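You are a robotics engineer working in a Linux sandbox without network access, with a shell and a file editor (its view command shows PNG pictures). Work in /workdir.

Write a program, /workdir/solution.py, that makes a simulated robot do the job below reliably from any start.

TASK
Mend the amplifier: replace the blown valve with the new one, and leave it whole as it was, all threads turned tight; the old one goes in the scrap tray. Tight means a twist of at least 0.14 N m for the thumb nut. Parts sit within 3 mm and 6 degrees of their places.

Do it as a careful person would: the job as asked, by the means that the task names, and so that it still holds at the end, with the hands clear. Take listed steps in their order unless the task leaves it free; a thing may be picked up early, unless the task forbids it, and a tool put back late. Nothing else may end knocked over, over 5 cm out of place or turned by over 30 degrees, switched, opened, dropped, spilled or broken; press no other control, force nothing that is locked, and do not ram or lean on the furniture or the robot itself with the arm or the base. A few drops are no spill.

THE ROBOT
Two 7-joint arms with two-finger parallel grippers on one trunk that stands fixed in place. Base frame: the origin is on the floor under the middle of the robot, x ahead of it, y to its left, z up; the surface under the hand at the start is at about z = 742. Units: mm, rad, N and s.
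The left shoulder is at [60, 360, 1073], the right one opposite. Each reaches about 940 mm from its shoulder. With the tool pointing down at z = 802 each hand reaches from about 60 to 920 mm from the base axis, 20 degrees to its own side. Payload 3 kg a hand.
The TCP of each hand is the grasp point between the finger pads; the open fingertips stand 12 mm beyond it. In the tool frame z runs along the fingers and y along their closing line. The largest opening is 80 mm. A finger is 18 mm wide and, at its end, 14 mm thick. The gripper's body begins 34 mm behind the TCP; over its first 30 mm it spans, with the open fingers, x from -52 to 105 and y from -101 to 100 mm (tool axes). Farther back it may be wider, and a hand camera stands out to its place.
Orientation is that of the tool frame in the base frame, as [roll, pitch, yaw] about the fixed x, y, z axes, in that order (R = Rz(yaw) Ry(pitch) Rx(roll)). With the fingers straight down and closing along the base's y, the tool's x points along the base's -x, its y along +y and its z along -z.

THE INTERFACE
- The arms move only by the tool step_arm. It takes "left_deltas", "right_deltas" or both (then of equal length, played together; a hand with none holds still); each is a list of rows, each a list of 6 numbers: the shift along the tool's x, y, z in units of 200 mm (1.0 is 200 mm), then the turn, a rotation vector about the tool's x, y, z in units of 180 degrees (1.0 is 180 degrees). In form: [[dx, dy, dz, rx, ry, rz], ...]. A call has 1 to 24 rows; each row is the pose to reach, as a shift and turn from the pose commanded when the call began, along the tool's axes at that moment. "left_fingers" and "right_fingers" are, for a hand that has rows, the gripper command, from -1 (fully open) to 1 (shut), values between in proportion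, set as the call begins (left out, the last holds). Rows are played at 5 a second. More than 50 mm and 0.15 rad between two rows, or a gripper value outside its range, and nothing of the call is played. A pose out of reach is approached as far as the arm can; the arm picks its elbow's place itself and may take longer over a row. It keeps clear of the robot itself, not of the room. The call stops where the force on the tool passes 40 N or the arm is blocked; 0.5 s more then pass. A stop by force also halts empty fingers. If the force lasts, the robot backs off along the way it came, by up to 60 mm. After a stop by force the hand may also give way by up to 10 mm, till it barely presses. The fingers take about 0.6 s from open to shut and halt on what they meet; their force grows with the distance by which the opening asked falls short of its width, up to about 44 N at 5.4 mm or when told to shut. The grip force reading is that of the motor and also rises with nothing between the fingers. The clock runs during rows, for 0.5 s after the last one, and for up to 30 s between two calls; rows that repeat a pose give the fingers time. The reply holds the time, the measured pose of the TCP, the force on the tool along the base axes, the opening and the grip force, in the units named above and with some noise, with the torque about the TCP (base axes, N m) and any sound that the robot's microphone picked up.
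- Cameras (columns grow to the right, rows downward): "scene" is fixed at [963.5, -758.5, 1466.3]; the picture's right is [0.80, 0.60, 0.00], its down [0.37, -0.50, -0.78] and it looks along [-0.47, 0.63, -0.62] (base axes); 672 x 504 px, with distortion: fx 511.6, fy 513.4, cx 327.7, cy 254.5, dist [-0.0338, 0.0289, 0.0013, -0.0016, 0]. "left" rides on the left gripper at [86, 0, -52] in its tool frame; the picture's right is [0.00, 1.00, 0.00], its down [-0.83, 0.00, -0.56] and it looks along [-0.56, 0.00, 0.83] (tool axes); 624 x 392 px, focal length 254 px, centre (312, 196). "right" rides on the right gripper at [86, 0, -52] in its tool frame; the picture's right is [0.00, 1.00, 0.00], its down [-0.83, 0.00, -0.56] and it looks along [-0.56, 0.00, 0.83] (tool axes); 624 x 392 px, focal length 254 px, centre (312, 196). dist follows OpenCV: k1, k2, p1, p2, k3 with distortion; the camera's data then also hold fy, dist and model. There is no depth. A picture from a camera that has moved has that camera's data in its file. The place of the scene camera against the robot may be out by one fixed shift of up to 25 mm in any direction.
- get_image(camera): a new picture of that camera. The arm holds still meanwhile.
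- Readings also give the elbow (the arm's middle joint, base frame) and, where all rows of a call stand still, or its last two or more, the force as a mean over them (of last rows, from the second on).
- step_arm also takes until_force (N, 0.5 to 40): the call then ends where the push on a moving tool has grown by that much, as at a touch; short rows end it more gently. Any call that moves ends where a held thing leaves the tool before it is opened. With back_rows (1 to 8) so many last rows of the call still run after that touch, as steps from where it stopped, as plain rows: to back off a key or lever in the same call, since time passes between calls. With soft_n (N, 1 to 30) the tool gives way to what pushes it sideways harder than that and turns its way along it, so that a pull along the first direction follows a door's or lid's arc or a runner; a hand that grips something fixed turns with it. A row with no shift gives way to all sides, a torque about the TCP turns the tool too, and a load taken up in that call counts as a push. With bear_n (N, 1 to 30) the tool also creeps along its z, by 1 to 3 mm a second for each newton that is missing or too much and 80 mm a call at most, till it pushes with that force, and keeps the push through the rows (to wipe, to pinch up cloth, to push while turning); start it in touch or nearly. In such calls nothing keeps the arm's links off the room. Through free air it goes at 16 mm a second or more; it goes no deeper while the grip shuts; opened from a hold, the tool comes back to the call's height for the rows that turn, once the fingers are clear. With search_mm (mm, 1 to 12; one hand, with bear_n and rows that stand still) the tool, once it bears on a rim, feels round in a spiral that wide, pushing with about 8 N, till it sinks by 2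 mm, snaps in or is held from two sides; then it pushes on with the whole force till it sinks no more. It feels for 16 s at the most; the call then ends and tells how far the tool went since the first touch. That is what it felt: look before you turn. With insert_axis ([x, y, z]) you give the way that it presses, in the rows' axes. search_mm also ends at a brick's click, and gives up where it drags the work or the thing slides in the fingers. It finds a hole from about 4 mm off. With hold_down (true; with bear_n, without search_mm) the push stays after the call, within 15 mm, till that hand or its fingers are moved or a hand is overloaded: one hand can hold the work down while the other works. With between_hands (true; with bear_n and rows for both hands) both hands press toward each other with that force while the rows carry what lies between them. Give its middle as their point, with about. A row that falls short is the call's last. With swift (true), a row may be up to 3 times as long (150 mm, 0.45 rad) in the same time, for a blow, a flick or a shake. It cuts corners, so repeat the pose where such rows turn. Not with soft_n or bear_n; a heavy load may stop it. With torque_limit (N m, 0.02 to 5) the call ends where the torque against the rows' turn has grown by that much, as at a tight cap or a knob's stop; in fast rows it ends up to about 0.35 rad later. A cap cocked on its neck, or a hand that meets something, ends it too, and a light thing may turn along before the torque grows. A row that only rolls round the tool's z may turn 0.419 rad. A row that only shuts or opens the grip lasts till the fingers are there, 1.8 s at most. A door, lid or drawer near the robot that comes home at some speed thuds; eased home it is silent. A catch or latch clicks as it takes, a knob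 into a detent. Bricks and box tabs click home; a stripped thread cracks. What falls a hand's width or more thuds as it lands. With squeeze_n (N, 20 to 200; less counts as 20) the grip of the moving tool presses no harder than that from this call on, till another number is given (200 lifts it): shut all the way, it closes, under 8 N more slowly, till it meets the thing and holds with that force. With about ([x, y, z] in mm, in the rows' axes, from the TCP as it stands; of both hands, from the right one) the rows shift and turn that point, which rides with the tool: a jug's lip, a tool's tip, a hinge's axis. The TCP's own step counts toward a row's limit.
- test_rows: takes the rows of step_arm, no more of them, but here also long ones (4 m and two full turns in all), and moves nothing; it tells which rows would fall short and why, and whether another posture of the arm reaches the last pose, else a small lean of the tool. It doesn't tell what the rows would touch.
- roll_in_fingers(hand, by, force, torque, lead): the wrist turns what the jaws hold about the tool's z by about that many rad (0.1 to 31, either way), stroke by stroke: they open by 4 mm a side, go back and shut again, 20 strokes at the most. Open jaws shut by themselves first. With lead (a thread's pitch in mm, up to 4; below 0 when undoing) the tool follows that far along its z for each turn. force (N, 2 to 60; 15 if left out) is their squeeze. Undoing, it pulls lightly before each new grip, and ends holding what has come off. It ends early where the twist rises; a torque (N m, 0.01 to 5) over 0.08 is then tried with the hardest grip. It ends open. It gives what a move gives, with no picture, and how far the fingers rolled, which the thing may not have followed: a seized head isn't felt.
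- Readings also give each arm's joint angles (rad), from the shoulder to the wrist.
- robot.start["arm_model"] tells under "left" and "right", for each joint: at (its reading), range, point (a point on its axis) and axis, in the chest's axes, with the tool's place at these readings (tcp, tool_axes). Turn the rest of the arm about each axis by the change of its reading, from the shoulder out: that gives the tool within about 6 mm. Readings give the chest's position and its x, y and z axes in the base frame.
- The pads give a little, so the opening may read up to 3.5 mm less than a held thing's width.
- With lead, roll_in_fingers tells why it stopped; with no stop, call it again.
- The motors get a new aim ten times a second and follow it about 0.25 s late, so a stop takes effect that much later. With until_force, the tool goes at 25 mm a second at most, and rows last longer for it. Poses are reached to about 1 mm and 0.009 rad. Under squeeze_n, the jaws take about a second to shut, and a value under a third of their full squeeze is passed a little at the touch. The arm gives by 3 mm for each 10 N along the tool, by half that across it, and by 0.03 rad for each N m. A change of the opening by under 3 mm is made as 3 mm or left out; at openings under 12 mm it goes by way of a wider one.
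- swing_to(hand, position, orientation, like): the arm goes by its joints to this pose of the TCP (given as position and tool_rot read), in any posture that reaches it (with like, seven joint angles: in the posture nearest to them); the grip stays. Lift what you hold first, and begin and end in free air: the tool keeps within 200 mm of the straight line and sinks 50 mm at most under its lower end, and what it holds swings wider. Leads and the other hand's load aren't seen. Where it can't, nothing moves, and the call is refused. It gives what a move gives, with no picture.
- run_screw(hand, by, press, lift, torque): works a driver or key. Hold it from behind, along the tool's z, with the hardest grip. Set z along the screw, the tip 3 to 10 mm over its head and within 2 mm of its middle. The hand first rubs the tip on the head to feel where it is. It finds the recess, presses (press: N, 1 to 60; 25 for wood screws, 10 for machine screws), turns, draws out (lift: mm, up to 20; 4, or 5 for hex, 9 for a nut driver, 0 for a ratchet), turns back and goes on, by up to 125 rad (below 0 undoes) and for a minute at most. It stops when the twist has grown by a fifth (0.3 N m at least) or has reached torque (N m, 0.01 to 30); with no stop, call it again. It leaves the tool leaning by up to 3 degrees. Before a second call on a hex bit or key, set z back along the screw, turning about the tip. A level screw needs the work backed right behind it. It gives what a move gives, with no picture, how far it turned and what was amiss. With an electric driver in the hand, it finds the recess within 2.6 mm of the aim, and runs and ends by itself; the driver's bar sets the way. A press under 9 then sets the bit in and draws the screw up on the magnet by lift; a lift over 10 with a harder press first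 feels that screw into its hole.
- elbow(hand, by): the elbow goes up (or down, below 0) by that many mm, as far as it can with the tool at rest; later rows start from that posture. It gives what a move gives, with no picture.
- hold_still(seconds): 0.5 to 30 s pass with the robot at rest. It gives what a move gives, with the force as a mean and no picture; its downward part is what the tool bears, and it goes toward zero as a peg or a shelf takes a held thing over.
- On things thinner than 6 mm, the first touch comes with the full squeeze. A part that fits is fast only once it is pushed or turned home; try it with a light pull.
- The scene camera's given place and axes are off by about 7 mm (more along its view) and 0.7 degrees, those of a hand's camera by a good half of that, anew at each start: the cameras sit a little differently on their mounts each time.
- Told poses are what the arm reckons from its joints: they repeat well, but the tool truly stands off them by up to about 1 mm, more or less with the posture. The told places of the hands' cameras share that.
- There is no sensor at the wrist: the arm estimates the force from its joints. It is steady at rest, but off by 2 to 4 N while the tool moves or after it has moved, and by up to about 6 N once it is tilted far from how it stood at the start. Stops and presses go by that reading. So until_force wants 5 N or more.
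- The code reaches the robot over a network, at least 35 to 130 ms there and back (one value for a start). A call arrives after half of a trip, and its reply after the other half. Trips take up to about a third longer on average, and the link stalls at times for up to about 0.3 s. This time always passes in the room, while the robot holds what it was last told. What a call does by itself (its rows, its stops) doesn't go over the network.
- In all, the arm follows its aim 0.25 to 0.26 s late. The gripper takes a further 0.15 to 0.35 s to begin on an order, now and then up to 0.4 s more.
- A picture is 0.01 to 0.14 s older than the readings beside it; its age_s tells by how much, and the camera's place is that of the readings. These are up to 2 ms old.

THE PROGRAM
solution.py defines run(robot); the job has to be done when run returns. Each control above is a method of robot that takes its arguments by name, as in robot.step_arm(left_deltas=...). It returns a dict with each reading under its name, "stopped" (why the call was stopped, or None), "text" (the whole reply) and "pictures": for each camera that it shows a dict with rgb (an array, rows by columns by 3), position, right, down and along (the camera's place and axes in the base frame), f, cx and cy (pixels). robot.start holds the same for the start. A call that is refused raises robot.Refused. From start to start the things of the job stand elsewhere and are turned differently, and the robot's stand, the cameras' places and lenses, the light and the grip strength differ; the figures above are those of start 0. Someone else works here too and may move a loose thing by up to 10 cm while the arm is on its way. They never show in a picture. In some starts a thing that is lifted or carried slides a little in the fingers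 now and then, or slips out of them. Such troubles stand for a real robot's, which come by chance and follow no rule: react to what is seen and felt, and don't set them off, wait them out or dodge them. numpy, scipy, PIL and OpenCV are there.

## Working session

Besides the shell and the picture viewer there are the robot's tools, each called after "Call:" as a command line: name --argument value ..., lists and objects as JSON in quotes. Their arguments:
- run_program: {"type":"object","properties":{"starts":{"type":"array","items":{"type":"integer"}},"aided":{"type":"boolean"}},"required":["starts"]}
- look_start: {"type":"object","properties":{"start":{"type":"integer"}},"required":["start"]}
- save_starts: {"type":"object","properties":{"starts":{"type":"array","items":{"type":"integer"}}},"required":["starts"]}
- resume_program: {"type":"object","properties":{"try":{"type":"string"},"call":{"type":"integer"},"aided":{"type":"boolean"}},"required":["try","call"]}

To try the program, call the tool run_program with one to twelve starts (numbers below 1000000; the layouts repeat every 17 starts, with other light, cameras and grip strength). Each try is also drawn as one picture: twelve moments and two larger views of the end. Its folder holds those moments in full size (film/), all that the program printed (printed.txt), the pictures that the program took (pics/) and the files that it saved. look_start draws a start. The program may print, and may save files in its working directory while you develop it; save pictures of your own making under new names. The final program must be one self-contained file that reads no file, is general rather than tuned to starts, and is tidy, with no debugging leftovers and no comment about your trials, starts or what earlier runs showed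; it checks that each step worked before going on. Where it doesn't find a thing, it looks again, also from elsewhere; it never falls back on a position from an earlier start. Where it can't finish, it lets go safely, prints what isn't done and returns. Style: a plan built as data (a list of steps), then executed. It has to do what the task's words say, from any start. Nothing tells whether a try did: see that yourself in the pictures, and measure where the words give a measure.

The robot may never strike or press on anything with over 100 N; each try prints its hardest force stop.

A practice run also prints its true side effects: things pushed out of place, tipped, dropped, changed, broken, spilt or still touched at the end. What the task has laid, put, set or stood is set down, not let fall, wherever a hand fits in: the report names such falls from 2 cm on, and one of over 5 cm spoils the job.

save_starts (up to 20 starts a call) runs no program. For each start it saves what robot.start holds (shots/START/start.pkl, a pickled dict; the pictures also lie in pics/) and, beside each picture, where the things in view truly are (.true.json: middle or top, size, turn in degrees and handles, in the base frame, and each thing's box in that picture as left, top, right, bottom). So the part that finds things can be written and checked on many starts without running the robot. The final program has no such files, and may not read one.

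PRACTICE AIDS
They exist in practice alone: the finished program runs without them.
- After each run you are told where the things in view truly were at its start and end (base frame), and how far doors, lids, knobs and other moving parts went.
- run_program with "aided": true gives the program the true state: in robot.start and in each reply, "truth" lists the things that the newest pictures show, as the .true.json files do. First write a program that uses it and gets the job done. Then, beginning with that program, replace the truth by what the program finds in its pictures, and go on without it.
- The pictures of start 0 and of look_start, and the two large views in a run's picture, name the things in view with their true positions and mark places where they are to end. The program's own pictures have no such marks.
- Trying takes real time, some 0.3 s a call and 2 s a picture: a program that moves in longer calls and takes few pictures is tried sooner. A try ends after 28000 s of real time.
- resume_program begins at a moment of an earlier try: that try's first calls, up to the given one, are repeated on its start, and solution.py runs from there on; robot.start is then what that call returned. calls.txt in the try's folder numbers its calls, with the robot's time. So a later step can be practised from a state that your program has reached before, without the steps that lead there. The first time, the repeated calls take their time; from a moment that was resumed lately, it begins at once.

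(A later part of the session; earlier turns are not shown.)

```bash
cd /workdir; cat src/f_job.py
```

```text
# ---------------------------------------------------------------------------------------------------- the job

NEAR, FAR = 0, 1
ALL_TURNS = THREAD / PITCH * math.tau
NUT_TRIES = [(0, 0), (0, 0), (2, 0), (-2, 0), (0, 2), (0, -2)]
SOCKET_TRIES = [(0, 0), (2.5, 0), (-2.5, 0), (0, 2), (0, -2), (5, 0), (-5, 0)]
CAGE_TRIES = sorted(itertools.product((0, 1.5, -1.5, 3, -3), (0, 1.5, -1.5), (0, 0.02, -0.02)),
                    key=lambda shift: math.hypot(shift[0], abs(shift[1]) + POST * abs(shift[2])))[:21]


class Job(Workplace):
    """The steps of the repair. Each of them can be taken again after a trouble."""

    def __init__(self, robot):
        super().__init__(robot)
        self.cage, self.tray = Part(CAGE, FITTED, CAGE_BLOCKS), Part(TRAY)
        self.old, self.new = Part(OLD_VALVE, FITTED, VALVE_BLOCKS), Part(NEW_VALVE, LOST, VALVE_BLOCKS)
        self.nuts = self.landmarks = None
        self.cage_home = None  # the hand's first pose on the cage, in the amplifier's frame
        self.key_error = 0.0

    # -- the bench and the amplifier

    def survey(self):
        views = []
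        for arm, spots in ((self.right, [(400, -400), (400, -600)]), (self.left, [(380, 470), (450, 100), (640, 130)])):
            for x, y in spots:
                arm.move(np.array([x, y, 1100.0]), down(0.0), 45.0)
                view = arm.look()
                arm.gain = arm.gain * view.balance()
                views.append(View(view.data, arm.fix, arm.gain))
        self.amp = find_amp(views[-1]) or self.search_amp(self.left)
        self.bench = Bench(views, self.amp.blocks(AMP_BLOCKS)[0])
        ends = [self.amp(X * side * POST) for side in (1, -1)]
        self.arm = min((self.left, self.right), key=lambda arm: max(norm((end - arm.shoulder) * FLAT) for end in ends))
        posts = sorted((X * POST, -X * POST), key=lambda post: norm(self.amp(post) - self.arm.shoulder))
        self.nuts = [Nut(post) for post in posts]
        self.parts = [self.cage, self.tray, self.old, self.new, *self.nuts]
        for part in (self.tray, self.new):
            found = [(place, score) for view in views[:2] for place, score in self.sightings(view, part.kind)
                     if score > 0.6 and self.bench.mat.depth(place.point) > -30]
            if found:
                part.state, part.place = RESTING, best(found)[0]

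    def search_amp(self, arm):
        for x, y in ((670, 100), (640, 280), (640, -80), (500, 100)):
            arm.travel(np.array([x, y * arm.side, 1060.0]), down(0.0))
            amp = find_amp(arm.look())
            if amp:
                return amp
        raise Trouble("I cannot find the amplifier")

    def look_at_amp(self):
        """A picture from above the socket with the camera at the front."""
        arm, axes = self.use(self.arm), down(self.amp.yaw + math.pi / 2)
        arm.travel(arm.drawn_in(self.amp(Z * CLEAR), axes), axes)
        return arm.look()

    def measure_amp(self):
        """Measure the amplifier's place and that of the hand's camera together."""
        arm = self.arm
        arm.open(80)
        first = self.look_at_amp()
        self.amp = find_amp(first) or self.search_amp(arm)
        sightings = []
        for aside in (0.0, -0.7, 0.7):
            axes = down(self.amp.yaw + math.pi / 2 + aside)
            arm.move(arm.drawn_in(self.amp(Z * 940) + axes[:, 0] * 35, axes), axes)
            view = arm.look()
            sightings.append((view.data, amp_sightings(view, self.amp)))
        if sum(len(pairs) for _, pairs in sightings) < 22:
            raise Trouble("I cannot make out the cage")
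        self.amp, fix, misfit = fit_amp(sightings, self.amp, arm.fix)
        if misfit > 1.5:
            raise Trouble("the pictures of the amplifier do not agree")
        arm.fix = fix
        self.landmarks = Landmarks(self.look_at_amp(), self.amp)
        before = self.landmarks.follow(View(first.data, fix, arm.gain), self.amp)
        if before is None or norm(before.point - self.amp.point) > 2.5:
            raise Trouble("the amplifier moved while I measured it")

    def track_amp(self):
        """Find out where the amplifier stands now: it creeps while it is worked on, and somebody may move it."""
        for _ in range(4):
            view = self.look_at_amp()
            amp = self.landmarks.follow(view, self.amp)
            near = amp is not None and norm(amp.point - self.amp.point) < 4
            self.amp = amp or find_amp(view) or self.search_amp(self.arm)
            if near:
                return view
        raise Trouble("I have lost sight of the amplifier")

    # -- the thumb nuts

    def thread(self, nut):
        """The thread of the nut's post, with the nut at the height that its turns so far give it."""
        return Thread(self.arm, self.amp(nut.post + Z * (NUT_TOP + THREAD * min(nut.turns / ALL_TURNS, 1))))

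    def gate(self, nut):
        """The point before its post by which a nut comes and goes, so that it is not carried over the amplifier."""
        return self.amp(nut.post + [0, -100, NUT_CLEAR])

    def nut_on_post(self, nut):
        """Track the amplifier. Gives the top of the nut if it shows upright on its post."""
        view = self.track_amp()
        top, score = fit_nut(view, self.thread(nut).top, 12)
        return top if score > 0.85 and top.tilt == UPRIGHT else None

    def reach_nut(self, nut, way):
        """Bring the open fingers round the nut on its post, ready for a stroke."""
        arm = self.arm
        arm.open(34)
        seen, thread = self.nut_on_post(nut), self.thread(nut)
        arm.travel(*thread.pose(-way * thread.half, 25))
        arm.settle(arm.point)
        if arm.feel(-Z * 25):
            raise Trouble("the fingers met something beside the thumb nut")
        if not seen and not arm.shut(NUT_WIDTH, GENTLE):
            nut.state, nut.place, nut.turns = LOST, Place(thread.top), ALL_TURNS
            raise Trouble("the thumb nut is not on its post")
        return thread

    def unscrew_nut(self, index):
        nut = self.nuts[index]
        if nut.state != FITTED:
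            return
        thread = self.reach_nut(nut, 1)
        while nut.turns < 2 * ALL_TURNS:
            thread.shut(HARDEST if nut.turns < math.pi else GENTLE)
            nut.turns += thread.stroke(1)
            if nut.turns > 0.65 * ALL_TURNS and thread.is_free():
                self.arm.hold(nut, nut_grip(thread.lean))
                nut.turns = ALL_TURNS
                return
            thread.go_back(1)
        raise Trouble("the thumb nut does not come off")

    def suits_nut(self, nut):
        wanted = nut_grip(self.thread(nut).lean)
        return lambda arm, grip: arm is self.arm and norm(grip.axis - wanted.axis) < 0.01

    def take_nut(self, nut):
        """Take up a loose nut, from the bench or, if it has fallen back there, from its post."""
        top = self.nut_on_post(nut) if nut.state == LOST else None
        if top:
            thread = self.thread(nut)
            thread.top = thread.top if top.apart(thread.top) < 5 else top.point
            self.grasp(self.arm, nut, *thread.pose(0.0), nut_grip(thread.lean))
            self.arm.shift(Z * 4)
            return
        views = self.find(nut)
        self.pick(nut, nut_holds(nut.place, self.thread(nut).lean), views, self.suits_nut(nut))

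    def at_post(self, nut):
        return self.arm.held is nut and Place(self.amp(nut.post)).apart(self.arm.point) < 20

    def park_nut(self, index):
        nut = self.nuts[index]
        if not self.holder():
            self.take_nut(nut)
        if self.at_post(nut):
            self.arm.shift(Z * 5)
            self.arm.move(self.gate(nut), pace=25.0)
        self.put_aside(NUT_CLEAR)

    def start_nut(self, index):
        """Set the nut on its post and turn it till a light pull no longer lifts it."""
        arm, nut = self.arm, self.nuts[index]
        self.track_amp()
        self.fetch(nut, lambda: self.take_nut(nut), self.suits_nut(nut))
        for x, y in NUT_TRIES:
            thread = self.thread(nut)
            thread.top = thread.top + [x, y, 0]
            point, axes = thread.pose(thread.half, 8)
            arm.travel(level(point, NUT_CLEAR) if self.at_post(nut) else self.gate(nut), axes, NUT_CLEAR)
            arm.settle(point, pace=20.0)
            above = arm.lower(point[2] - 8)
            if abs(above) < 5:
                thread.top = thread.top + Z * (above - 1.2)
                turned = thread.stroke(-1)
                if not thread.is_free():
                    nut.turns = ALL_TURNS - turned
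                    arm.release(FITTED, 12)
                    arm.rise(arm.point[2] + 25)
                    return
            arm.rise(NUT_CLEAR)
        self.park_nut(index)
        raise Trouble("the thumb nut does not take the thread")

    def tighten_nut(self, index):
        """Run the nut down. It is tight when it has stood the twist three times running, with the hardest grip."""
        nut, firm = self.nuts[index], 0
        if nut.state != FITTED:
            self.start_nut(index)
        thread = self.reach_nut(nut, -1)
        while nut.turns > 2 * thread.half:
            thread.shut(GENTLE)
            nut.turns -= thread.stroke(-1)
            thread.go_back(-1)
        for _ in range(15):
            thread.shut(HARDEST)
            firm = firm + 1 if thread.sweep(-1, torque_limit=TIGHT) else 0
            thread.stroke(-1)
            thread.go_back(-1)
            if firm == 3:
                nut.turns = 0.0
                self.arm.rise(self.arm.point[2] + 25)
                return
        raise Trouble("the thumb nut does not get tight")

    # -- the cage

    def cage_in_hand(self):
        view, (point, _) = self.arm.look(), self.arm.measured()
        return fit_held_cage(view, Place(point + Z * (CAGE_HEIGHT / 2 - end_grip(CAGE).middle[2]), self.arm.yaw()))

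    def suits_cage(self, arm, grip):
        return arm is self.arm and not grip.crosswise() and arm.points_down()

    def along_strap(self):
        """The better of the two yaws of the hand that have its camera over the cage's strap."""
        return max((self.amp.yaw, self.amp.yaw + math.pi), key=lambda yaw: self.arm.roll_room(self.amp.point, yaw))

    def stands_on_amp(self):
        view = self.track_amp()
        return self.cage.state == FITTED or find_dots(view, Place(self.amp(Z * CAGE_TOP), self.amp.yaw), 16)[1] > 0.6

    def take_cage(self):
        arm, grip = self.arm, end_grip(CAGE)
        if self.cage.state == RESTING or not self.stands_on_amp():
            views = self.find(self.cage)
            self.pick(self.cage, rod_holds(CAGE, self.cage.place), views, self.suits_cage)
            return
        point, yaw = self.amp(Z * (CAGE_TOP - CAGE_HEIGHT / 2 + grip.middle[2])), self.along_strap()
        self.grasp(arm, self.cage, point, down(yaw), grip)
        if self.cage_home is None:
            above, _ = self.cage_in_hand()
            self.cage_home = Place(self.amp.local(arm.measured()[0] + Z * above), yaw - self.amp.yaw)
        arm.rise(point[2] + 15, 4.0)
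        arm.rise(CLEAR)

    def park_cage(self):
        if not self.holder():
            self.take_cage()
        self.put_aside()

    def refit_cage(self):
        """Bring the cage back to the very pose that it was taken from, allowing for how it now lies in the fingers."""
        arm = self.arm
        self.track_amp()
        self.fetch(self.cage, self.take_cage, self.suits_cage)
        home = Place(self.amp(self.cage_home.point), self.amp.yaw + self.cage_home.yaw)
        arm.travel(arm.drawn_in(level(home.point, CLEAR), down(home.yaw)), down(home.yaw))
        slid, turned = self.cage_in_hand()
        arm.settle(arm.drawn_in(home(Z * (90 - slid)), arm.axes, 1.0), down(home.yaw - turned), 10.0)
        for up in (60, 18):
            if arm.feel(arm.drawn_in(home(Z * (up - slid)), arm.axes, 1.0) - arm.point):
                raise Trouble("the cage caught on the valve")
        for along, across, more in CAGE_TRIES:
            arm.settle(home([along, across, 16 - slid]), down(home.yaw - turned + more), 8.0)
            arm.lower(home.point[2] - slid)
            slid, turned = self.cage_in_hand()
            if arm.measured()[0][2] + slid < home.point[2] + 2.5:
                arm.release(FITTED, 20)
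                arm.rise(arm.point[2] + 40)
                return
            arm.shift(Z * 6)
        raise Trouble("the cage's strap does not go over the posts")

    # -- the valves

    def take_valve(self, valve, suits):
        """Pull a valve from the socket, or take it up from wherever it stands or lies."""
        arm, grip, views = self.arm, end_grip(valve.kind), None
        if valve.state == FITTED:
            self.track_amp()
            point = self.amp(Z * (SEATED + VALVE_LENGTH / 2 + grip.middle[2]))
            self.grasp(arm, valve, point, down(self.amp.yaw + math.pi / 2), grip)
            arm.rise(point[2] + 30, 3.0)
            arm.move(self.amp([0, -95, point[2] + 60]), pace=25.0)
            return
        if valve.state == LOST and valve.place and self.amp.apart(valve.place.point) < 40:
            views = self.examine(valve, self.amp, [1.5, 7, 13], arm, valve.kind._replace(stances=[(UPRIGHT, 0)]))
        views = views or self.find(valve)
        self.pick(valve, rod_holds(valve.kind, valve.place), views, suits)

    def find_tray(self, arm=None):
        views = self.find(self.tray, arm)
        self.tray.state = RESTING
        return views

    def is_scrapped(self):
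        """Look whether the blown valve, which no hand holds, lies in the scrap tray."""
        self.old.state = LOST
        views, tray = self.find_tray(), self.tray.place
        if np.median([view.shows("on_red", grid(tray.point, (52, 34), 3.0, tray.yaw)).mean() for view in views]) > 0.12:
            self.old.state, self.old.place = RESTING, Place(tray.point + 7 * Z, tray.yaw, LYING)
        return self.old.state == RESTING

    def scrap_valve(self):
        def suits(_, grip):
            return grip.passable()

        if self.old.state in (RESTING, LOST) and self.is_scrapped():
            return
        self.fetch(self.old, lambda: self.take_valve(self.old, suits), suits)
        arm = self.right
        self.bring_to(arm, crosswise=True)
        self.find_tray(arm)
        tray = self.tray.place
        floor = level(tray.point, self.bench.height(grid(tray.point, 30, 30, tray.yaw)).max() + 3)

        def room(spot):
            point, axes = rest_pose(OLD_VALVE, arm.grip, spot)
            return min(arm.roll_room(point, spot.yaw), 0.5) + 0.3 * self.is_clear(point + HAND @ axes.T, 10)

        self.set_down(arm, max((Place(floor, tray.yaw + more) for more in (0, math.pi)), key=room))
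        if not self.is_scrapped():
            raise Trouble("the blown valve does not lie in the scrap tray")

    def stripe_in(self, view):
        """The stripe of the valve in the amplifier's hand, with its roll from the camera's side; or None."""
        point, axes = self.arm.measured()
        stripe = Stripe(view, point + axes[:, 2] * (self.arm.grip.middle[2] + VALVE_LENGTH / 2), -axes[:, 2])
        stripe.roll = bearing(stripe.direction @ axes)
        return stripe if stripe.score > 0.45 else None

    def find_stripe(self):
        """Look for the stripe with the holding hand's camera, and else with the other's while the valve is rolled."""
        arm, other = self.arm, self.partner(self.arm)
        stripe = self.stripe_in(arm.look())
        if stripe:
            return stripe
        self.come_to_meeting(arm, arm.grip)
        other.open(80)
        self.come_to_meeting(other, end_grip(NEW_VALVE, -1), back=70.0)
        other.shift(60 * other.axes[:, 2], 20.0)
        for roll in (2.1, -2.1, 1.05, -1.05, 0.0):
            arm.move(*self.meeting_pose(arm, arm.grip, roll))
            arm.rest()
            stripe = self.stripe_in(other.look())
            if stripe:
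                other.shift(-60 * other.axes[:, 2], 20.0)
                return stripe
        raise Trouble("I cannot find the stripe on the new valve")

    def key_valve(self):
        """Take the valve afresh, with the other hand's help, till it sits right and its stripe faces the camera."""
        arm = self.arm
        for _ in range(3):
            stripe = self.find_stripe()
            if abs(stripe.along) > 5:
                arm.grip = arm.grip._replace(middle=arm.grip.middle - Z * stripe.along)
            if abs(stripe.roll) < 0.45 and abs(arm.grip.middle[2] - end_grip(NEW_VALVE).middle[2]) < 5:
                return
            self.hand_over(giver_roll=-stripe.roll / 2)
            self.hand_over(taker_roll=stripe.roll / 2)
        raise Trouble("I cannot turn the new valve to its key")

    def plug_valve(self):
        arm = self.arm
        stripe = self.stripe_in(self.track_amp())
        if stripe is None:
            raise Trouble("I cannot find the stripe on the new valve")
        axes = down(self.amp.yaw + math.pi / 2 + stripe.roll - self.key_error)
        point = self.amp(Z * (SEATED + VALVE_LENGTH / 2 + arm.grip.middle[2])) - axes @ (stripe.offset @ arm.axes)
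        inward = -heading(arm.azimuth(point))
        for x, y in SOCKET_TRIES:
            arm.settle(point + axes @ [x, y, 0] + Z * 24, axes)
            arm.feel(-Z * 30, [7.0])
            arm.feel(inward * 3 - Z * 30, [22.0])
            if arm.heard("snap"):
                arm.settle(level(point, arm.measured()[0][2]))
                arm.release(FITTED)
                return
            arm.shift(Z * 12)
        raise Trouble("the new valve does not go into the socket")

    def straighten_valve(self):
        """The socket lets the valve lean. Nudge it upright from four sides, without a grip that could drag it along."""
        arm, grip = self.arm, end_grip(NEW_VALVE)
        point = self.amp(Z * (SEATED + VALVE_LENGTH / 2 + grip.middle[2]))
        arm.open(grip.width + 16)
        for yaw in (self.along_strap(), self.amp.yaw + math.pi / 2):
            arm.settle(point, down(yaw))
            arm.open(grip.width + 1.5)
            arm.open(grip.width + 16)
        arm.rise(point[2] + 40)

    def fit_valve(self):
        def suits(arm, grip):
            return grip.passable() and (arm is self.arm) == (grip.end() > 0)

        self.fetch(self.new, lambda: self.take_valve(self.new, suits), suits)
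        self.bring_to(self.arm, crosswise=False)
        self.key_valve()
        self.plug_valve()
        self.straighten_valve()
        stripe = Stripe(self.arm.look(), self.amp(Z * SEATED), Z)
        off_key = wrap(bearing(stripe.direction) - self.amp.yaw + math.pi / 2)
        if stripe.score > 0.45 and (abs(off_key) > 0.08 or stripe.along > 6):
            self.key_error += np.clip(off_key / 2, -0.07, 0.07)
            raise Trouble("the new valve does not sit true in the socket")

    # -- getting clear

    def back_off(self):
        for arm in sorted((self.left, self.right), key=lambda arm: bool(arm.held)):
            arm.back_off()

    def clear_hands(self):
        if self.holder():
            self.put_aside()
        for arm in (self.left, self.right):
            arm.withdraw()


Step = namedtuple("Step", "name action arguments", defaults=[()])
PLAN = [
    Step("look over the bench", Job.survey),
    Step("measure the amplifier", Job.measure_amp),
    Step("unscrew the far thumb nut", Job.unscrew_nut, [FAR]),
    Step("put the far thumb nut aside", Job.park_nut, [FAR]),
    Step("unscrew the near thumb nut", Job.unscrew_nut, [NEAR]),
    Step("put the near thumb nut aside", Job.park_nut, [NEAR]),
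    Step("put the cage aside", Job.park_cage),
    Step("lay the blown valve in the scrap tray", Job.scrap_valve),
    Step("fit the new valve", Job.fit_valve),
    Step("put the cage back", Job.refit_cage),
    Step("start the near thumb nut", Job.start_nut, [NEAR]),
    Step("screw the near thumb nut tight", Job.tighten_nut, [NEAR]),
    Step("start the far thumb nut", Job.start_nut, [FAR]),
    Step("screw the far thumb nut tight", Job.tighten_nut, [FAR]),
    Step("take the hands clear", Job.clear_hands),
]
ATTEMPTS = 6


def carry_out(step, job, refused):
    """Take a step, and after a trouble take it again. Gives whether it worked."""
    for attempt in range(ATTEMPTS):
        try:
            if attempt:
                job.back_off()
            step.action(job, *step.arguments)
            return True
        except (Trouble, refused) as trouble:
            print(f"Trouble while I tried to {step.name}: {trouble}.")
    return False


def run(robot):
    job = Job(robot)
    for done, step in enumerate(PLAN):
        if not carry_out(step, job, robot.Refused):
            for last in (Step("get clear", Job.back_off), Step("let go", Job.clear_hands)):
                carry_out(last, job, robot.Refused)
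            print("Stopped. Not done: " + "; ".join(left.name for left in PLAN[done:]) + ".")
            return
    print("The amplifier is mended.")
```

```bash
cd /workdir; sed -n 1,280p src/b_see.py
```

```text
# ---------------------------------------------------------------------------------------------------- pictures

GLARE = 200  # a face that is brighter than this has lost its colour


class Camera:
    """A pinhole camera. fix is the shift and the turn, in its own axes, from its told place to its true one."""

    def __init__(self, data, fix):
        u, _, vt = np.linalg.svd(np.array([data["right"], data["down"], data["along"]], float).T)
        self.data = data
        self.axes = u @ vt @ turn(fix[3:])
        self.point = np.asarray(data["position"], float) + u @ vt @ fix[:3]
        self.focal, self.centre = data["f"], np.array([data["cx"], data["cy"]]) - 0.5

    def pixel(self, points):
        seen = (np.asarray(points, float) - self.point) @ self.axes
        return seen[..., :2] / np.maximum(seen[..., 2:], 1e-3) * self.focal + self.centre

    def ray(self, pixel):
        return self.axes @ np.append((pixel - self.centre) / self.focal, 1.0)

    def slide(self, point, z):
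        """The point at height z that shows in the same place of the picture."""
        return self.point + (point - self.point) * (z - self.point[2]) / (point[..., 2:] - self.point[2])

    def sample(self, image, points):
        pixel = np.clip(self.pixel(points), -9, 9999).astype(np.float32)
        return cv2.remap(image, pixel[..., 0], pixel[..., 1], cv2.INTER_LINEAR)


class View(Camera):
    """A picture, with maps (0 to 1) of the materials that it shows. gain takes out the camera's colour cast."""

    def __init__(self, data, fix, gain=1.0):
        super().__init__(data, fix)
        self.rgb = (data["rgb"] * gain).astype(np.float32)
        self.light = self.rgb.mean(2)
        r, g, b = cv2.split(np.log(cv2.GaussianBlur(self.rgb, (0, 0), 0.8) + 4))
        warm, yellow = r - g, g - b
        self.open = np.ones_like(self.light)
        self.open[int(self.centre[1] + 0.21 * self.focal):] = 0  # the rows that the hand's own fingers stand in
        self.green = self.open * ramp(warm, -0.15, -0.3) * ramp(yellow, 0.1, 0.2)
        red = self.open * ramp(warm - yellow, 0.3, 0.5)
        self.red = filled(red.copy())
        self.on_red = self.red - red
        self.plywood = self.open * ramp(yellow - warm, 0.02, 0.1) * ramp(warm, 0.04, 0.12) * ramp(yellow, 0.22, 0.32)
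        self.table = self.open * ramp(np.hypot(warm - 0.35, (yellow - 0.32) * 0.8), 0.2, 0.14)
        self.table *= ramp(yellow - warm, 0.17, 0.11)
        self.brass = ramp(yellow - warm, 0.33, 0.55) * ramp(warm, 0.0, 0.15)
        self.grey = ramp(np.hypot(warm - 0.03, yellow - 0.07), 0.4, 0.14)
        self.steel = self.open * self.grey
        self.dark = self.steel * ramp(self.light / np.median(self.light), 1.5, 0.95)
        shade = self.light / np.median(self.light / (1 + 0.6 * self.plywood - 0.25 * self.green))
        tan = self.open * ramp(yellow - warm, 0.06, 0.14) * ramp(np.abs(warm - 0.3), 0.2, 0.12) * ramp(shade, 1.5, 1.3)
        tan = cv2.morphologyEx(patches(tan * (1 - self.brass), 5), cv2.MORPH_CLOSE, np.ones((15, 15)))
        ends = ramp(shade, 0.7, 0.5) * ramp(warm, 0.05, 0.12) - patches(self.grey * ramp(shade, 1.0, 1.6), 7) / 2
        self.burnt = tan + (cv2.dilate(tan, np.ones((61, 61))) - tan) * ends  # a white dome counts below 0

    def shows(self, material, points):
        points = np.asarray(points, float)
        return self.sample(getattr(self, material), points.reshape(len(points), -1, 3)).reshape(points.shape[:-1])

    def blank(self, material, corners):
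        """Wipe the body with these corners out of a material's map."""
        if np.all((corners - self.point) @ self.axes[:, 2] > 10):
            cv2.fillConvexPoly(getattr(self, material), cv2.convexHull(self.pixel(corners).astype(np.int32)), 0)

    def balance(self):
        """The gain that gives the green mat its usual colour."""
        mat = self.rgb[self.green > 0.9]
        if len(mat) < 3000:
            return 1.0
        r, g, b = np.median(mat, 0) + 4
        return np.clip([math.exp(-0.48) * g / r, 1.0, math.exp(-0.37) * g / b], 0.85, 1.18)


def patches(image, size):
    """The map without what is thinner than so many pixels."""
    return cv2.morphologyEx(image, cv2.MORPH_OPEN, np.ones((size, size)))


def filled(image):
    """The map with the hollows of its blobs filled in."""
    for outline in cv2.findContours((image > 0.5).astype(np.uint8), cv2.RETR_EXTERNAL, cv2.CHAIN_APPROX_SIMPLE)[0]:
        cv2.fillConvexPoly(image, cv2.convexHull(outline), 1.0)
    return image


def read(image, pixels):
    return map_coordinates(image, [pixels[..., 1], pixels[..., 0]], order=1, mode="nearest")


def likeness(patch, pattern, mask=None):
    score = cv2.matchTemplate(patch, pattern, cv2.TM_CCOEFF_NORMED, mask=mask)
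    return np.where(np.abs(score) <= 1.01, score, 0)


def summit(score):
    """Where a map is highest, in cells from its middle, and its value there."""
    i, j = np.unravel_index(score.argmax(), score.shape)
    if not (0 < i < score.shape[0] - 1 and 0 < j < score.shape[1] - 1):
        return np.zeros(3), 0.0
    di, dj = ((a - c) / (2 * (a - 2 * b + c) - 1e-9) for a, b, c in (score[i - 1:i + 2, j], score[i, j - 1:j + 2]))
    return np.array([i + di - score.shape[0] // 2, j + dj - score.shape[1] // 2, 0.0]), float(score[i, j])


def best(fits):
    """The pair (place, score) with the highest score."""
    return max(fits, key=lambda fit: fit[1])


def find_mark(view, place, mark, reach, cell=0.25, image=None):
    """Look round place for a mark (radius, drawing) on a level face. Gives its place and the correlation."""
    radius, drawing = mark
    x, y, _ = np.moveaxis(grid(0, radius, cell), -1, 0)
    blur = 0.7 * norm(place.point - view.point) / view.focal / cell
    pattern = cv2.GaussianBlur(drawing(x, y).astype(np.float32), (0, 0), blur)
    patch = view.sample(view.light if image is None else image,
                        grid(place.point, round(radius / cell) * cell + reach, cell, place.yaw))
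    shift, score = summit(likeness(patch, pattern, (np.hypot(x, y) <= radius).astype(np.float32)))
    return Place(place(shift * cell), place.yaw), score


DOTS = np.array([0 * X] + [13.0 * heading(math.pi / 8 + k * math.pi / 4) for k in range(8)])
ONE_DOT = 4.5, lambda x, y: np.hypot(x, y) > 2.25
ALL_DOTS = 19.0, lambda x, y: sum(np.hypot(x - a, y - b) < 2.25 for a, b, _ in DOTS) == 0
NEAR_DOTS = 13.0, lambda x, y: ALL_DOTS[1](x - 6, y)
NUT_HOLE = 8.0, lambda x, y: np.hypot(x, y) > 3.0
TRIANGLE = 11.0, lambda x, y: (y > -3.67) & (np.abs(x) < (7.33 - y) / 2)


def nut_shape(x, y, z):
    return (np.abs(z) < NUT_HEIGHT / 2) & (np.hypot(x, y) < np.where(z > -2.5, 11, 7.5))


def valve_shape(x, y, z, pins=0.6, base=1.0, glass=0.3, anode=0.9, dome=0.8):
    along, out = z + VALVE_LENGTH / 2, np.hypot(x, y)
    bulb = np.hypot(np.maximum(along - (VALVE_LENGTH - GLASS_RADIUS), 0), out) < GLASS_RADIUS
    return np.select([(along > 2) & (along <= BASE_FROM) & (out < 9),
                      (along > BASE_FROM) & (along <= BASE_TO) & (out < BASE_RADIUS),
                      (along > 39) & (along < 70) & (out < 8),
                      (along > 73) & bulb,
                      (along > BASE_TO) & bulb], [pins, base, anode, dome, glass])


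def blown_shape(x, y, z):
    return valve_shape(x, y, z - 2, pins=0.4, base=0.8, glass=1.0, anode=1.0, dome=-0.6)


def cage_shape(x, y, z):
    under, inside = CAGE_HEIGHT / 2 - z, (np.abs(z) < CAGE_HEIGHT / 2) & (np.hypot(x, y) < CAGE_WIDTH / 2)
    strap = (np.abs(under - 19) < 4.5) & (np.abs(x) < 10) & (np.abs(y) < 73)
    return np.maximum(inside * np.where(under < 22, 1.0, 0.5), strap)


def tray_shape(x, y, z):
    return np.hypot(np.maximum(np.abs(x) - 50, 0), np.maximum(np.abs(y) - 32.5, 0)) < 10


# A kind of loose thing: the material map that shows it, its half sizes, the radius of the room that it needs, its
# density in that map, and the ways that it can rest, each a tilt with the range of turns that look different.
Kind = namedtuple("Kind", "name material half room shape stances")
NUT = Kind("thumb nut", "brass", (11, 11, 6.5), 17, nut_shape, [(UPRIGHT, 0), (LYING, 360)])
NEW_VALVE = Kind("new valve", "dark", (16, 16, 44.5), 45, valve_shape, [(LYING, 360)])
OLD_VALVE = Kind("blown valve", "burnt", (16, 16, 44.5), 45, blown_shape, [(LYING, 360), (UPRIGHT, 0)])
CAGE = Kind("cage", "steel", (23, 73, 48), 28, cage_shape, [(UPRIGHT, 180), (LYING, 360)])
TRAY = Kind("scrap tray", "red", (60, 42.5, 12), 70, tray_shape, [(UPRIGHT, 180)])


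def half_sizes(kind, tilt):
    return np.array(kind.half[::-1] if abs(tilt - LYING) < 0.7 else kind.half)


def find_solid(views, kind, place, reach, cell):
    """Shift place, by up to reach, to where the part's outline fits the views best. Also gives the correlation."""
    half, scores = half_sizes(kind, place.tilt), []
    for view in views:
        slant = place.local(view.point)
        slant = slant / slant[2]
        size = np.round((half[:2] + np.abs(slant[:2]) * half[2] + 6) / cell) * cell
        layers = grid(0, size, cell) + slant * half[2] * np.linspace(-0.98, 0.98, 13)[:, None, None, None]
        density = kind.shape(*np.moveaxis(layers @ turn(Y * place.tilt), -1, 0)).astype(np.float32)
        pattern = np.where(density.min(0) < 0, density.min(0), density.max(0))
        patch = view.shows(kind.material, grid(place.point, size + round(reach / cell) * cell, cell, place.yaw))
        scores.append(likeness(patch, cv2.GaussianBlur(pattern, (0, 0), 1.0)))
        if pattern.min() < 0:  # no fit without the dome
            dome = np.minimum(pattern, 0)
            scores[-1] *= ramp(cv2.matchTemplate(patch, dome / dome.sum(), cv2.TM_CCORR), 0.1, -0.15)
    shift, score = summit(np.sort(scores, 0)[len(views) // 3:].mean(0))  # something may hide it in one view of three
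    return Place(place(shift * cell), place.yaw, place.tilt), score


def fit_part(views, kind, point, floor, raised=(0.0,)):
    """The part's middle and stance near point, resting on floor or so much over it. Also gives the correlation."""
    cell, fits = min(kind.half[0] / 8, 2.0), []
    for (tilt, spread), up in itertools.product(kind.stances, raised):
        middle = level(point, floor + up + half_sizes(kind, tilt)[2])
        rough, _ = best(find_solid(views, kind, Place(middle, yaw, tilt), 15 * cell, cell)
                        for yaw in np.radians(range(0, spread + 1, 12)))
        place, score = best(find_solid(views, kind, Place(rough.point, rough.yaw + more, tilt), 3 * cell, cell / 2)
                            for more in np.radians(range(-10, 11, 2) if spread else [0]))
        fits.append((place, score - 0.002 * up))
    return best(fits)


def peaks(image, radius, count):
    """The cells of the strongest blobs of about this radius."""
    image = cv2.GaussianBlur(image, (0, 0), radius / 1.5)
    for _ in range(count):
        cell = np.unravel_index(image.argmax(), image.shape)
        if image[cell] < 0.15:
            return
        yield cell
        cv2.circle(image, (int(cell[1]), int(cell[0])), int(2 * radius), 0, -1)


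def pad_edges():
    """Points on the outline of the two open finger pads in the tool frame, with each edge's direction and outer side."""
    near, far, root, tip, back = 7.1, -12.7, -3.4, 11.1, 51.0
    edges = (([near, 44, tip], [near, back - 1.5, tip], Z), ([near, back, tip - 3], [near, back, root + 3], Y),
             ([near - 3, back, root], [far + 3, back, root], Y), ([far, back - 1.5, root], [far, 44, root], -X))
    rows = []
    for side in (1, -1):
        for edge in edges:
            a, b, outward = np.array(edge) * [1, side, 1]
            rows += [(a + (b - a) * t, unit(b - a), outward) for t in np.linspace(0, 1, 6)]
    return np.moveaxis(np.array(rows), 1, 0)


def fit_pads(mount):
    """The fix of a hand's camera, from a picture of the open fingers that gives its place in the tool frame."""
    view, (points, along, outward) = View(mount, np.zeros(6)), pad_edges()
    middle = view.pixel(points)
    tangent = view.pixel(points + along) - middle
    across = tangent[:, ::-1] * [1, -1] / norm(tangent)[:, None]
    across *= np.sign(((view.pixel(points + outward) - middle) * across).sum(1))[:, None]
    shift, image = np.zeros(3), np.log(view.light + 8)
    for span, step, gap in ((16, 1.0, 2.5), (1, 0.25, 1.5)):
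        line = np.arange(-span, span + step / 2, step)
        shifts = shift + np.stack(np.meshgrid(line, line, line), -1).reshape(-1, 3)
        pixels, side = view.pixel(points[::2] - (shifts @ view.axes.T)[:, None]), across[::2] * gap
        shift = shifts[np.clip(read(image, pixels + side) - read(image, pixels - side), -0.3, 0.6).mean(1).argmax()]
    pixels, steps = view.pixel(points - view.axes @ shift), np.arange(-3.5, 3.6, 0.25)
    profile = read(view.light, pixels[:, None] + steps[:, None] * across[:, None])
    rise, clear = np.maximum(np.diff(profile), 0) ** 2, profile[:, -1] > profile[:, 0] * 1.3
    edges = pixels + across * (rise @ (steps[1:] - 0.125) / (rise.sum(1) + 1e-9))[:, None]

    def misfit(fix):
        off = ((Camera(mount, fix).pixel(points) - edges) * across).sum(1)
        return np.r_[off * clear / 1.2, fix / [4, 4, 4, 0.006, 0.006, 0.006]]

    return least_squares(misfit, np.r_[shift, 0, 0, 0], loss="soft_l1", x_scale="jac").x


def find_amp(view):
    """The amplifier's rough place, from its brass posts, grey deck, dark transformers and key mark; or None."""
    cell, margin, centre, half = 3.0, 70, np.array([760.0, view.point[1], 0.0]), np.array([240.0, 450.0])

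    def layer(image, z):
        return view.sample(image, grid(level(centre, z), half + margin * cell, cell))

    posts = np.mean([layer(view.brass, z) for z in (820, 835, 850, 865)], 0)
    posts -= cv2.blur(posts, (13, 13))
    clues = [(posts, 2.0, [(POST, 0), (-POST, 0)]),
             (layer(view.grey, DECK), 1.0, [(x, -56) for x in (-50, -10, 30, 72)] + [(72, -20), (-30, -30)]),
             (layer(view.dark, 845), 0.5, [(-150, 25), (-150, -35)]),
             (layer(view.grey, DECK), -0.5, [(105, -50), (105, 0), (105, 40)])]
    found = []
    for yaw in np.radians(np.arange(-180, 1, 3)):
        total = 0
        for image, weight, spots in clues:
            for spot in spots:
                i, j = margin + np.round(turn(Z * yaw)[:2, :2] @ spot / cell).astype(int)
                total = total + weight / len(spots) * image[i:i - 2 * margin, j:j - 2 * margin]
        cells = np.unravel_index(total.argmax(), total.shape)
        found.append((total.max(), Place(centre + np.r_[np.array(cells) * cell - half, 0], yaw)))
    for score, amp in sorted(found, key=lambda item: -item[0])[:5]:
        mark, match = find_mark(view, Place(amp(KEY_MARK), amp.yaw), TRIANGLE, 20, 0.5)
        if score > 1.2 and match > 0.65:
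```

```bash
cd /workdir; sed -n 281,530p src/b_see.py
```

```text
            turned = [Place(Place(mark.point, amp.yaw + more)(-KEY_MARK), amp.yaw + more)
                      for more in np.radians(np.arange(-12, 12.1, 0.5))]
            shafts = np.array([[side * POST, 0, z] for side in (1, -1) for z in range(805, 880, 5)])
            brass = cv2.GaussianBlur(view.brass, (0, 0), 2)
            return max(turned, key=lambda place: read(brass, view.pixel(place(shafts))).mean())
    return None


def find_dots(view, place, reach):
    """The dots on the cage's top near place, allowing for a camera that is nearer or farther than told."""
    return best(find_mark(view, Place(view.slide(place.point, place.point[2] + up), place.yaw), ALL_DOTS, reach, 0.5)
                for up in (0, -4, 4))


def amp_sightings(view, amp):
    """Pairs of a point of the closed amplifier and its pixel."""
    top, score = find_dots(view, Place(amp(Z * CAGE_TOP), amp.yaw), 16)
    if score < 0.7:
        return []
    marks = [(dot + Z * CAGE_TOP, ONE_DOT, 2, 0.75, view.light) for dot in DOTS]
    marks += [(X * side * POST + Z * NUT_TOP, NUT_HOLE, 8, 0.9, view.rgb[..., 0].copy()) for side in (1, -1)]
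    marks += [(KEY_MARK, TRIANGLE, 8, 0.8, view.light)]
    pairs = []
    for point, mark, reach, least, image in marks:
        place, score = find_mark(view, Place(top(point - Z * CAGE_TOP), amp.yaw), mark, reach, image=image)
        if score > least:
            pairs.append((point, view.pixel(place.point)))
    return pairs


def fit_amp(sightings, amp, fix):
    """Refine the amplifier's place and the camera's fix by [(picture, pairs)]. Also gives the misfit in pixels."""
    def misfit(x):
        place = Place([x[6], x[7], 0], x[8])
        off = [Camera(data, x[:6]).pixel(place([p for p, _ in pairs])) - [q for _, q in pairs]
               for data, pairs in sightings if pairs]
        return np.r_[np.concatenate(off).ravel() / 0.4, (x[:6] - fix) / [2, 2, 2, 0.006, 0.006, 0.006]]

    fit = least_squares(misfit, np.r_[fix, amp.point[:2], amp.yaw], loss="soft_l1", x_scale="jac")
    count = 2 * sum(len(pairs) for _, pairs in sightings)
    return Place([*fit.x[6:8], 0], fit.x[8]), fit.x[:6], 0.4 * math.sqrt(np.mean(fit.fun[:count] ** 2))


def fit_nut(view, point, reach=8):
    """The top of a nut that lies flat near point. If it is upside down, its hub shows on the face round the hole."""
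    hole, match = find_mark(view, Place(point), NUT_HOLE, reach, image=view.rgb[..., 0].copy())
    near_side = bearing(view.point - hole.point) + np.radians(range(-45, 46, 15))
    face = hole([[out * heading(angle) for out in np.arange(4.5, 9.6, 0.5)] for angle in near_side])
    light = view.sample(view.light, face) + 8
    uneven = np.median(np.abs(np.log(light / np.median(light, 1, keepdims=True))).max(1))
    brass = np.maximum(view.shows("brass", face), light > GLARE).mean() > 0.5
    return Place(hole.point, 0.0, UPSIDE_DOWN if uneven > 0.11 else UPRIGHT), match * brass


def fit_cage(view, point):
    """The top of the cage standing near point, turned across its strap one way or the other."""
    top, score = best(find_mark(view, Place(point, yaw), ALL_DOTS, 30, 0.5) for yaw in np.radians(range(0, 45, 5)))
    arm = np.array([[x, y, STRAP - CAGE_TOP] for y in (-54, -46, -38, 38, 46, 54) for x in (-5, 0, 5)])
    beside = np.array([[x, y, STRAP - CAGE_TOP] for y in (-66, -54, 54, 66) for x in (-14, 14)])
    grey = cv2.GaussianBlur(view.grey, (0, 0), 1.5)
    turned = [Place(top.point, top.yaw + k * math.pi / 4 + more)
              for k in range(4) for more in np.radians(np.arange(-5, 5.1, 0.5))]
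    return max(turned, key=lambda place: read(grey, view.pixel(place(arm))).mean()
               - read(grey, view.pixel(place(beside))).mean()), score


def align(views, fits):
    """Shift the views till their fits of one thing agree: the camera's error turns with the hand. Gives the point."""
    good = [(view, place.point) for view, (place, score) in zip(views, fits) if score > 0.5]
    rows, seen = [[0, 0, 0.2, 0], [0, 0, 0, 0.2]], [0, 0]
    for view, point in good or [(views[0], fits[0][0].point)]:
        x, y, _ = unit((point - view.point) * FLAT)
        rows, seen = rows + [[1, 0, x, -y], [0, 1, y, x]], seen + list(point[:2])
    common = np.r_[np.linalg.lstsq(np.array(rows), np.array(seen), rcond=None)[0][:2], fits[0][0].point[2]]
    for view, point in good:
        view.point = view.point + common - point
    return common


def fit_loose(views, kind, point, floor, raised):
    """The middle and stance of a part near point, from three close views. Also gives the correlation."""
    place, _ = fit_part(views, kind, point, floor, raised)
    floor = place.point[2] - half_sizes(kind, place.tilt)[2]
    if kind in (NUT, CAGE):
        top = level(place.point, floor + 2 * kind.half[2])
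        fits = [fit_nut(view, top) if kind is NUT else fit_cage(view, top) for view in views]
        good = [fit for fit in fits if fit[1] > 0.75]
        if len(good) > 1:
            tilt = UPSIDE_DOWN if sum(face.tilt == UPSIDE_DOWN for face, _ in good) > len(good) / 2 else UPRIGHT
            return Place(align(views, fits) - Z * kind.half[2], best(good)[0].yaw, tilt), best(good)[1]
        kind = kind._replace(stances=[(LYING, 360)])
        place, _ = fit_part(views, kind, place.point, floor)
    point = align(views, [find_solid([view], kind, place, 10, 1.0) for view in views])
    return fit_part(views, kind, point, floor)


def fit_held_cage(view, top):
    """How far the cage's top stands above and is turned from top. The fingers centre it, but let it slide and turn."""
    dots, score = find_mark(view, Place(top(-6 * X), top.yaw), NEAR_DOTS, 18, 0.5)
    if score < 0.55:
        raise Trouble("I cannot make out the cage in the fingers")
    camera, seen = top.local(view.point), top.local(dots.point)
    above = camera[2] * (seen[0] + 6) / (seen[0] - camera[0])
    middle = view.slide(dots.point, top.point[2] + above) + 6 * top.axes[0]
    sides = np.array([[[x, side * (10 + out), STRAP - CAGE_TOP] for x in range(-68, -40) for side in (1, -1)]
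                      for out in (-0.6, 0.6)])
    turns = np.radians(np.arange(-10, 10.1, 0.1))
    steps = [norm(np.diff(np.log(view.sample(view.rgb, Place(middle, top.yaw + more)(sides)) + 10), axis=0))
             for more in turns]
    sharpness = np.sqrt(np.percentile(np.reshape(steps, (len(turns), -1, 2)), 35, axis=1)).sum(1)
    return above, turns[np.convolve(sharpness, np.hanning(9), "same").argmax()]


class Landmarks:
    """Patches of the amplifier's deck from one picture, by which later pictures tell how far it has moved."""

    SPOTS = np.array([KEY_MARK, [80, -62, DECK], [12, -70, DECK], [-28, -70, DECK], [-70, -70, DECK],
                      [-125, -55, DECK], [-180, -62, DECK]])
    HALF, CELL = 13, 0.5

    def __init__(self, view, amp):
        self.patches = [view.sample(view.light, grid(amp(spot), self.HALF, self.CELL, amp.yaw)) for spot in self.SPOTS]

    def follow(self, view, amp, reach=9):
        """The amplifier's place now, or None if it is not near amp."""
        pairs = []
        for spot, patch in zip(self.SPOTS, self.patches):
            area = view.sample(view.light, grid(amp(spot), self.HALF + reach, self.CELL, amp.yaw))
            shift, score = summit(likeness(area, patch))
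            if score > 0.8:
                pairs.append((spot, amp(spot + shift * self.CELL)))
        if len(pairs) < 3:
            return None
        spots, seen = np.moveaxis(np.array(pairs), 1, 0)
        fit = least_squares(lambda x: (Place([x[0], x[1], 0], x[2])(spots) - seen)[:, :2].ravel(),
                            np.r_[amp.point[:2], amp.yaw], loss="soft_l1", f_scale=0.15, x_scale="jac")
        return Place([*fit.x[:2], 0], fit.x[2]) if np.median(np.abs(fit.fun)) < 0.5 else None


class Stripe:
    """The white stripe on the base of a valve whose spigot is near tip and whose top lies along axis."""

    def __init__(self, view, tip, axis):
        towards = view.point - tip - axis * ((view.point - tip) @ axis)
        front, across = unit(towards), np.cross(axis, unit(towards))
        image = np.log(cv2.GaussianBlur(view.light, (0, 0), 0.6) + 10)

        def skin(angle, along, aside, radius=BASE_RADIUS):
            out = np.cos(angle)[..., None] * front + np.sin(angle)[..., None] * across
            return read(image, view.pixel(tip + axis * along[..., None] + across * aside[..., None] + radius * out))

        edge = math.acos(BASE_RADIUS / norm(towards))
        asides = np.arange(-5, 5.01, 0.1)
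        aside, along, angle = np.meshgrid(asides, np.arange(18.0, 30.1), [-edge, edge], indexing="ij")
        step = skin(angle, along, aside, BASE_RADIUS + 0.8) - skin(angle, along, aside, BASE_RADIUS - 0.8)
        self.aside = asides[(np.median(step, 1).sum(1) - 0.08 * asides ** 2).argmax()]

        angles, alongs = np.radians(np.arange(-88, 89.0)), np.arange(4, 44.1, 0.5)
        angle, along = np.meshgrid(angles, alongs, indexing="ij")
        flat = skin(angle, along, np.array(self.aside))
        ridge = flat[16:-16] - np.maximum(flat[:-32], flat[32:])
        ridge = cv2.blur(ridge, (1, 7))
        line = np.sort(np.lib.stride_tricks.sliding_window_view(ridge, 27, axis=1), axis=2)[..., :20].mean(2)
        i, j = np.unravel_index(line.argmax(), line.shape)
        self.score = float(line[i, j])
        near = slice(max(i - 8, 0), i + 9)
        weight = np.maximum(line[near, j] - self.score / 2, 1e-9)
        self.angle = float(angles[16:-16][near] @ weight / weight.sum())
        self.direction = math.cos(self.angle) * front + math.sin(self.angle) * across
        weight = np.maximum(line[i] - self.score * 0.7, 1e-9)
        self.along = float(alongs[13:-13] @ weight / weight.sum()) - (BASE_FROM + BASE_TO) / 2
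        self.offset = across * self.aside


class Bench:
    """The mat, the job board on it, the leaflets behind it, and the bare surfaces that the first pictures show."""

    CELL, MIDDLE, HALF = 3.0, np.array([540.0, -150.0, 0.0]), np.array([360.0, 840.0])

    def __init__(self, views, chassis):
        self.views = views
        self.points = grid(self.MIDDLE, self.HALF, self.CELL)
        self.mat = self.sheet(self.seen("green", level(self.points, MAT)), 150, MAT)
        if self.mat is None or self.mat.half.min() < 100:
            raise Trouble("I cannot see the mat")
        plywood = self.seen("plywood", level(self.points, BOARD)) & (self.mat.depth(self.points) > 3)
        self.board = self.sheet(plywood, 1500, BOARD)
        self.back = self.mat.corners()[:, 0].max()
        ys, beside = np.arange(-900.0, 900.0, 5.0), chassis.corners()[:, 1]
        hidden = ys[~self.seen("table", [[self.back + 30, y, TABLE] for y in ys])]
        self.gap = (min(hidden[hidden < beside.min() - 5].max(initial=-900) + 15, beside.min()),
                    max(hidden[hidden > beside.max() + 5].min(initial=900) - 15, beside.max()))

    def seen(self, material, points):
        return np.max([view.shows(material, points) for view in self.views], 0) > 0.5

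    def bare(self, points, views):
        """Whether any of the views shows the bench's own surface behind each point."""
        shown = []
        for view in views:
            on_board = self.board is not None and self.board.depth(view.slide(points, BOARD)) > -8
            shown += [view.shows("green", points), view.shows("table", points), view.shows("plywood", points) * on_board]
        return np.max(shown, 0) > 0.5

    def was_bare(self, place):
        points = grid(place.point * FLAT, 9, 3.0)
        return self.bare(points + Z * self.height(points)[..., None], self.views).mean() > 0.8

    def sheet(self, mask, least, z):
        """The rectangle round the blobs of mask that have at least so many cells; or None."""
        mask = cv2.morphologyEx(mask.astype(np.uint8), cv2.MORPH_OPEN, np.ones((5, 5), np.uint8))
        _, labels, stats, _ = cv2.connectedComponentsWithStats(mask, connectivity=4)
        points = self.points[(mask > 0) & (stats[labels, cv2.CC_STAT_AREA] >= least)]
        if len(points) == 0:
            return None
        middle, size, angle = cv2.minAreaRect(points[:, :2].astype(np.float32))
        return Block([*middle, z], math.radians(angle), np.array(size) / 2)

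    def height(self, points):
        on_board = self.board is not None and self.board.depth(points) > 0
        return np.where(on_board, BOARD, np.where(self.mat.depth(points) > 0, MAT, TABLE))

    def room(self):
        """For each cell: how far it is to the edge of its own surface, and to anything that is not bare."""
        height, bare = self.height(self.points), 0
        edge = np.min([np.abs(sheet.depth(self.points)) for sheet in (self.mat, self.board) if sheet], 0)
        for view in self.views:
            shown = [(view.shows(material, level(self.points, z)) > 0.5) & (height == z)
                     for material, z in (("table", TABLE), ("green", MAT), ("plywood", BOARD))]
            bare = bare | cv2.erode(np.any(shown + [edge < 9], 0).astype(np.uint8), np.ones((5, 5), np.uint8))
        return edge - 4, (cv2.distanceTransform(np.pad(bare, 1), cv2.DIST_L2, 5)[1:-1, 1:-1] + 1) * self.CELL

    def empty(self, points, views):
        """Whether bare surface shows behind each point, or it is higher than the things that may stand there."""
        highest = np.where(self.mat.depth(points) > -10, BOARD + 2 * BASE_RADIUS + 3, TALLEST)
        return self.bare(points, views) | (points[..., 2] > highest)

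    def before_leaflets(self, points):
        """Whether each point keeps clear of the leaflets, which lean back from just behind the mat."""
        x, y, z = np.moveaxis(points, -1, 0)
        return (x < self.back + 0.45 * (z - TABLE)) | ((self.gap[0] < y) & (y < self.gap[1])) | (z > 1020)

    def lay(self, place):
        """The place of a lying valve, sloping as the surfaces under it make it."""
        along = np.arange(BASE_FROM, VALVE_LENGTH - GLASS_RADIUS)
        least = np.where(along <= BASE_TO, 0, GLASS_RADIUS - BASE_RADIUS) - self.height(place.point)
        along, slopes = along - VALVE_LENGTH / 2, np.linspace(-0.3, 0.3, 61)
        rests = (least + self.height(place(np.outer(along, X))) - slopes[:, None] * along).max(1)
        return Place(place(Z * rests.min()), place.yaw, LYING - math.atan(slopes[rests.argmin()]))
```

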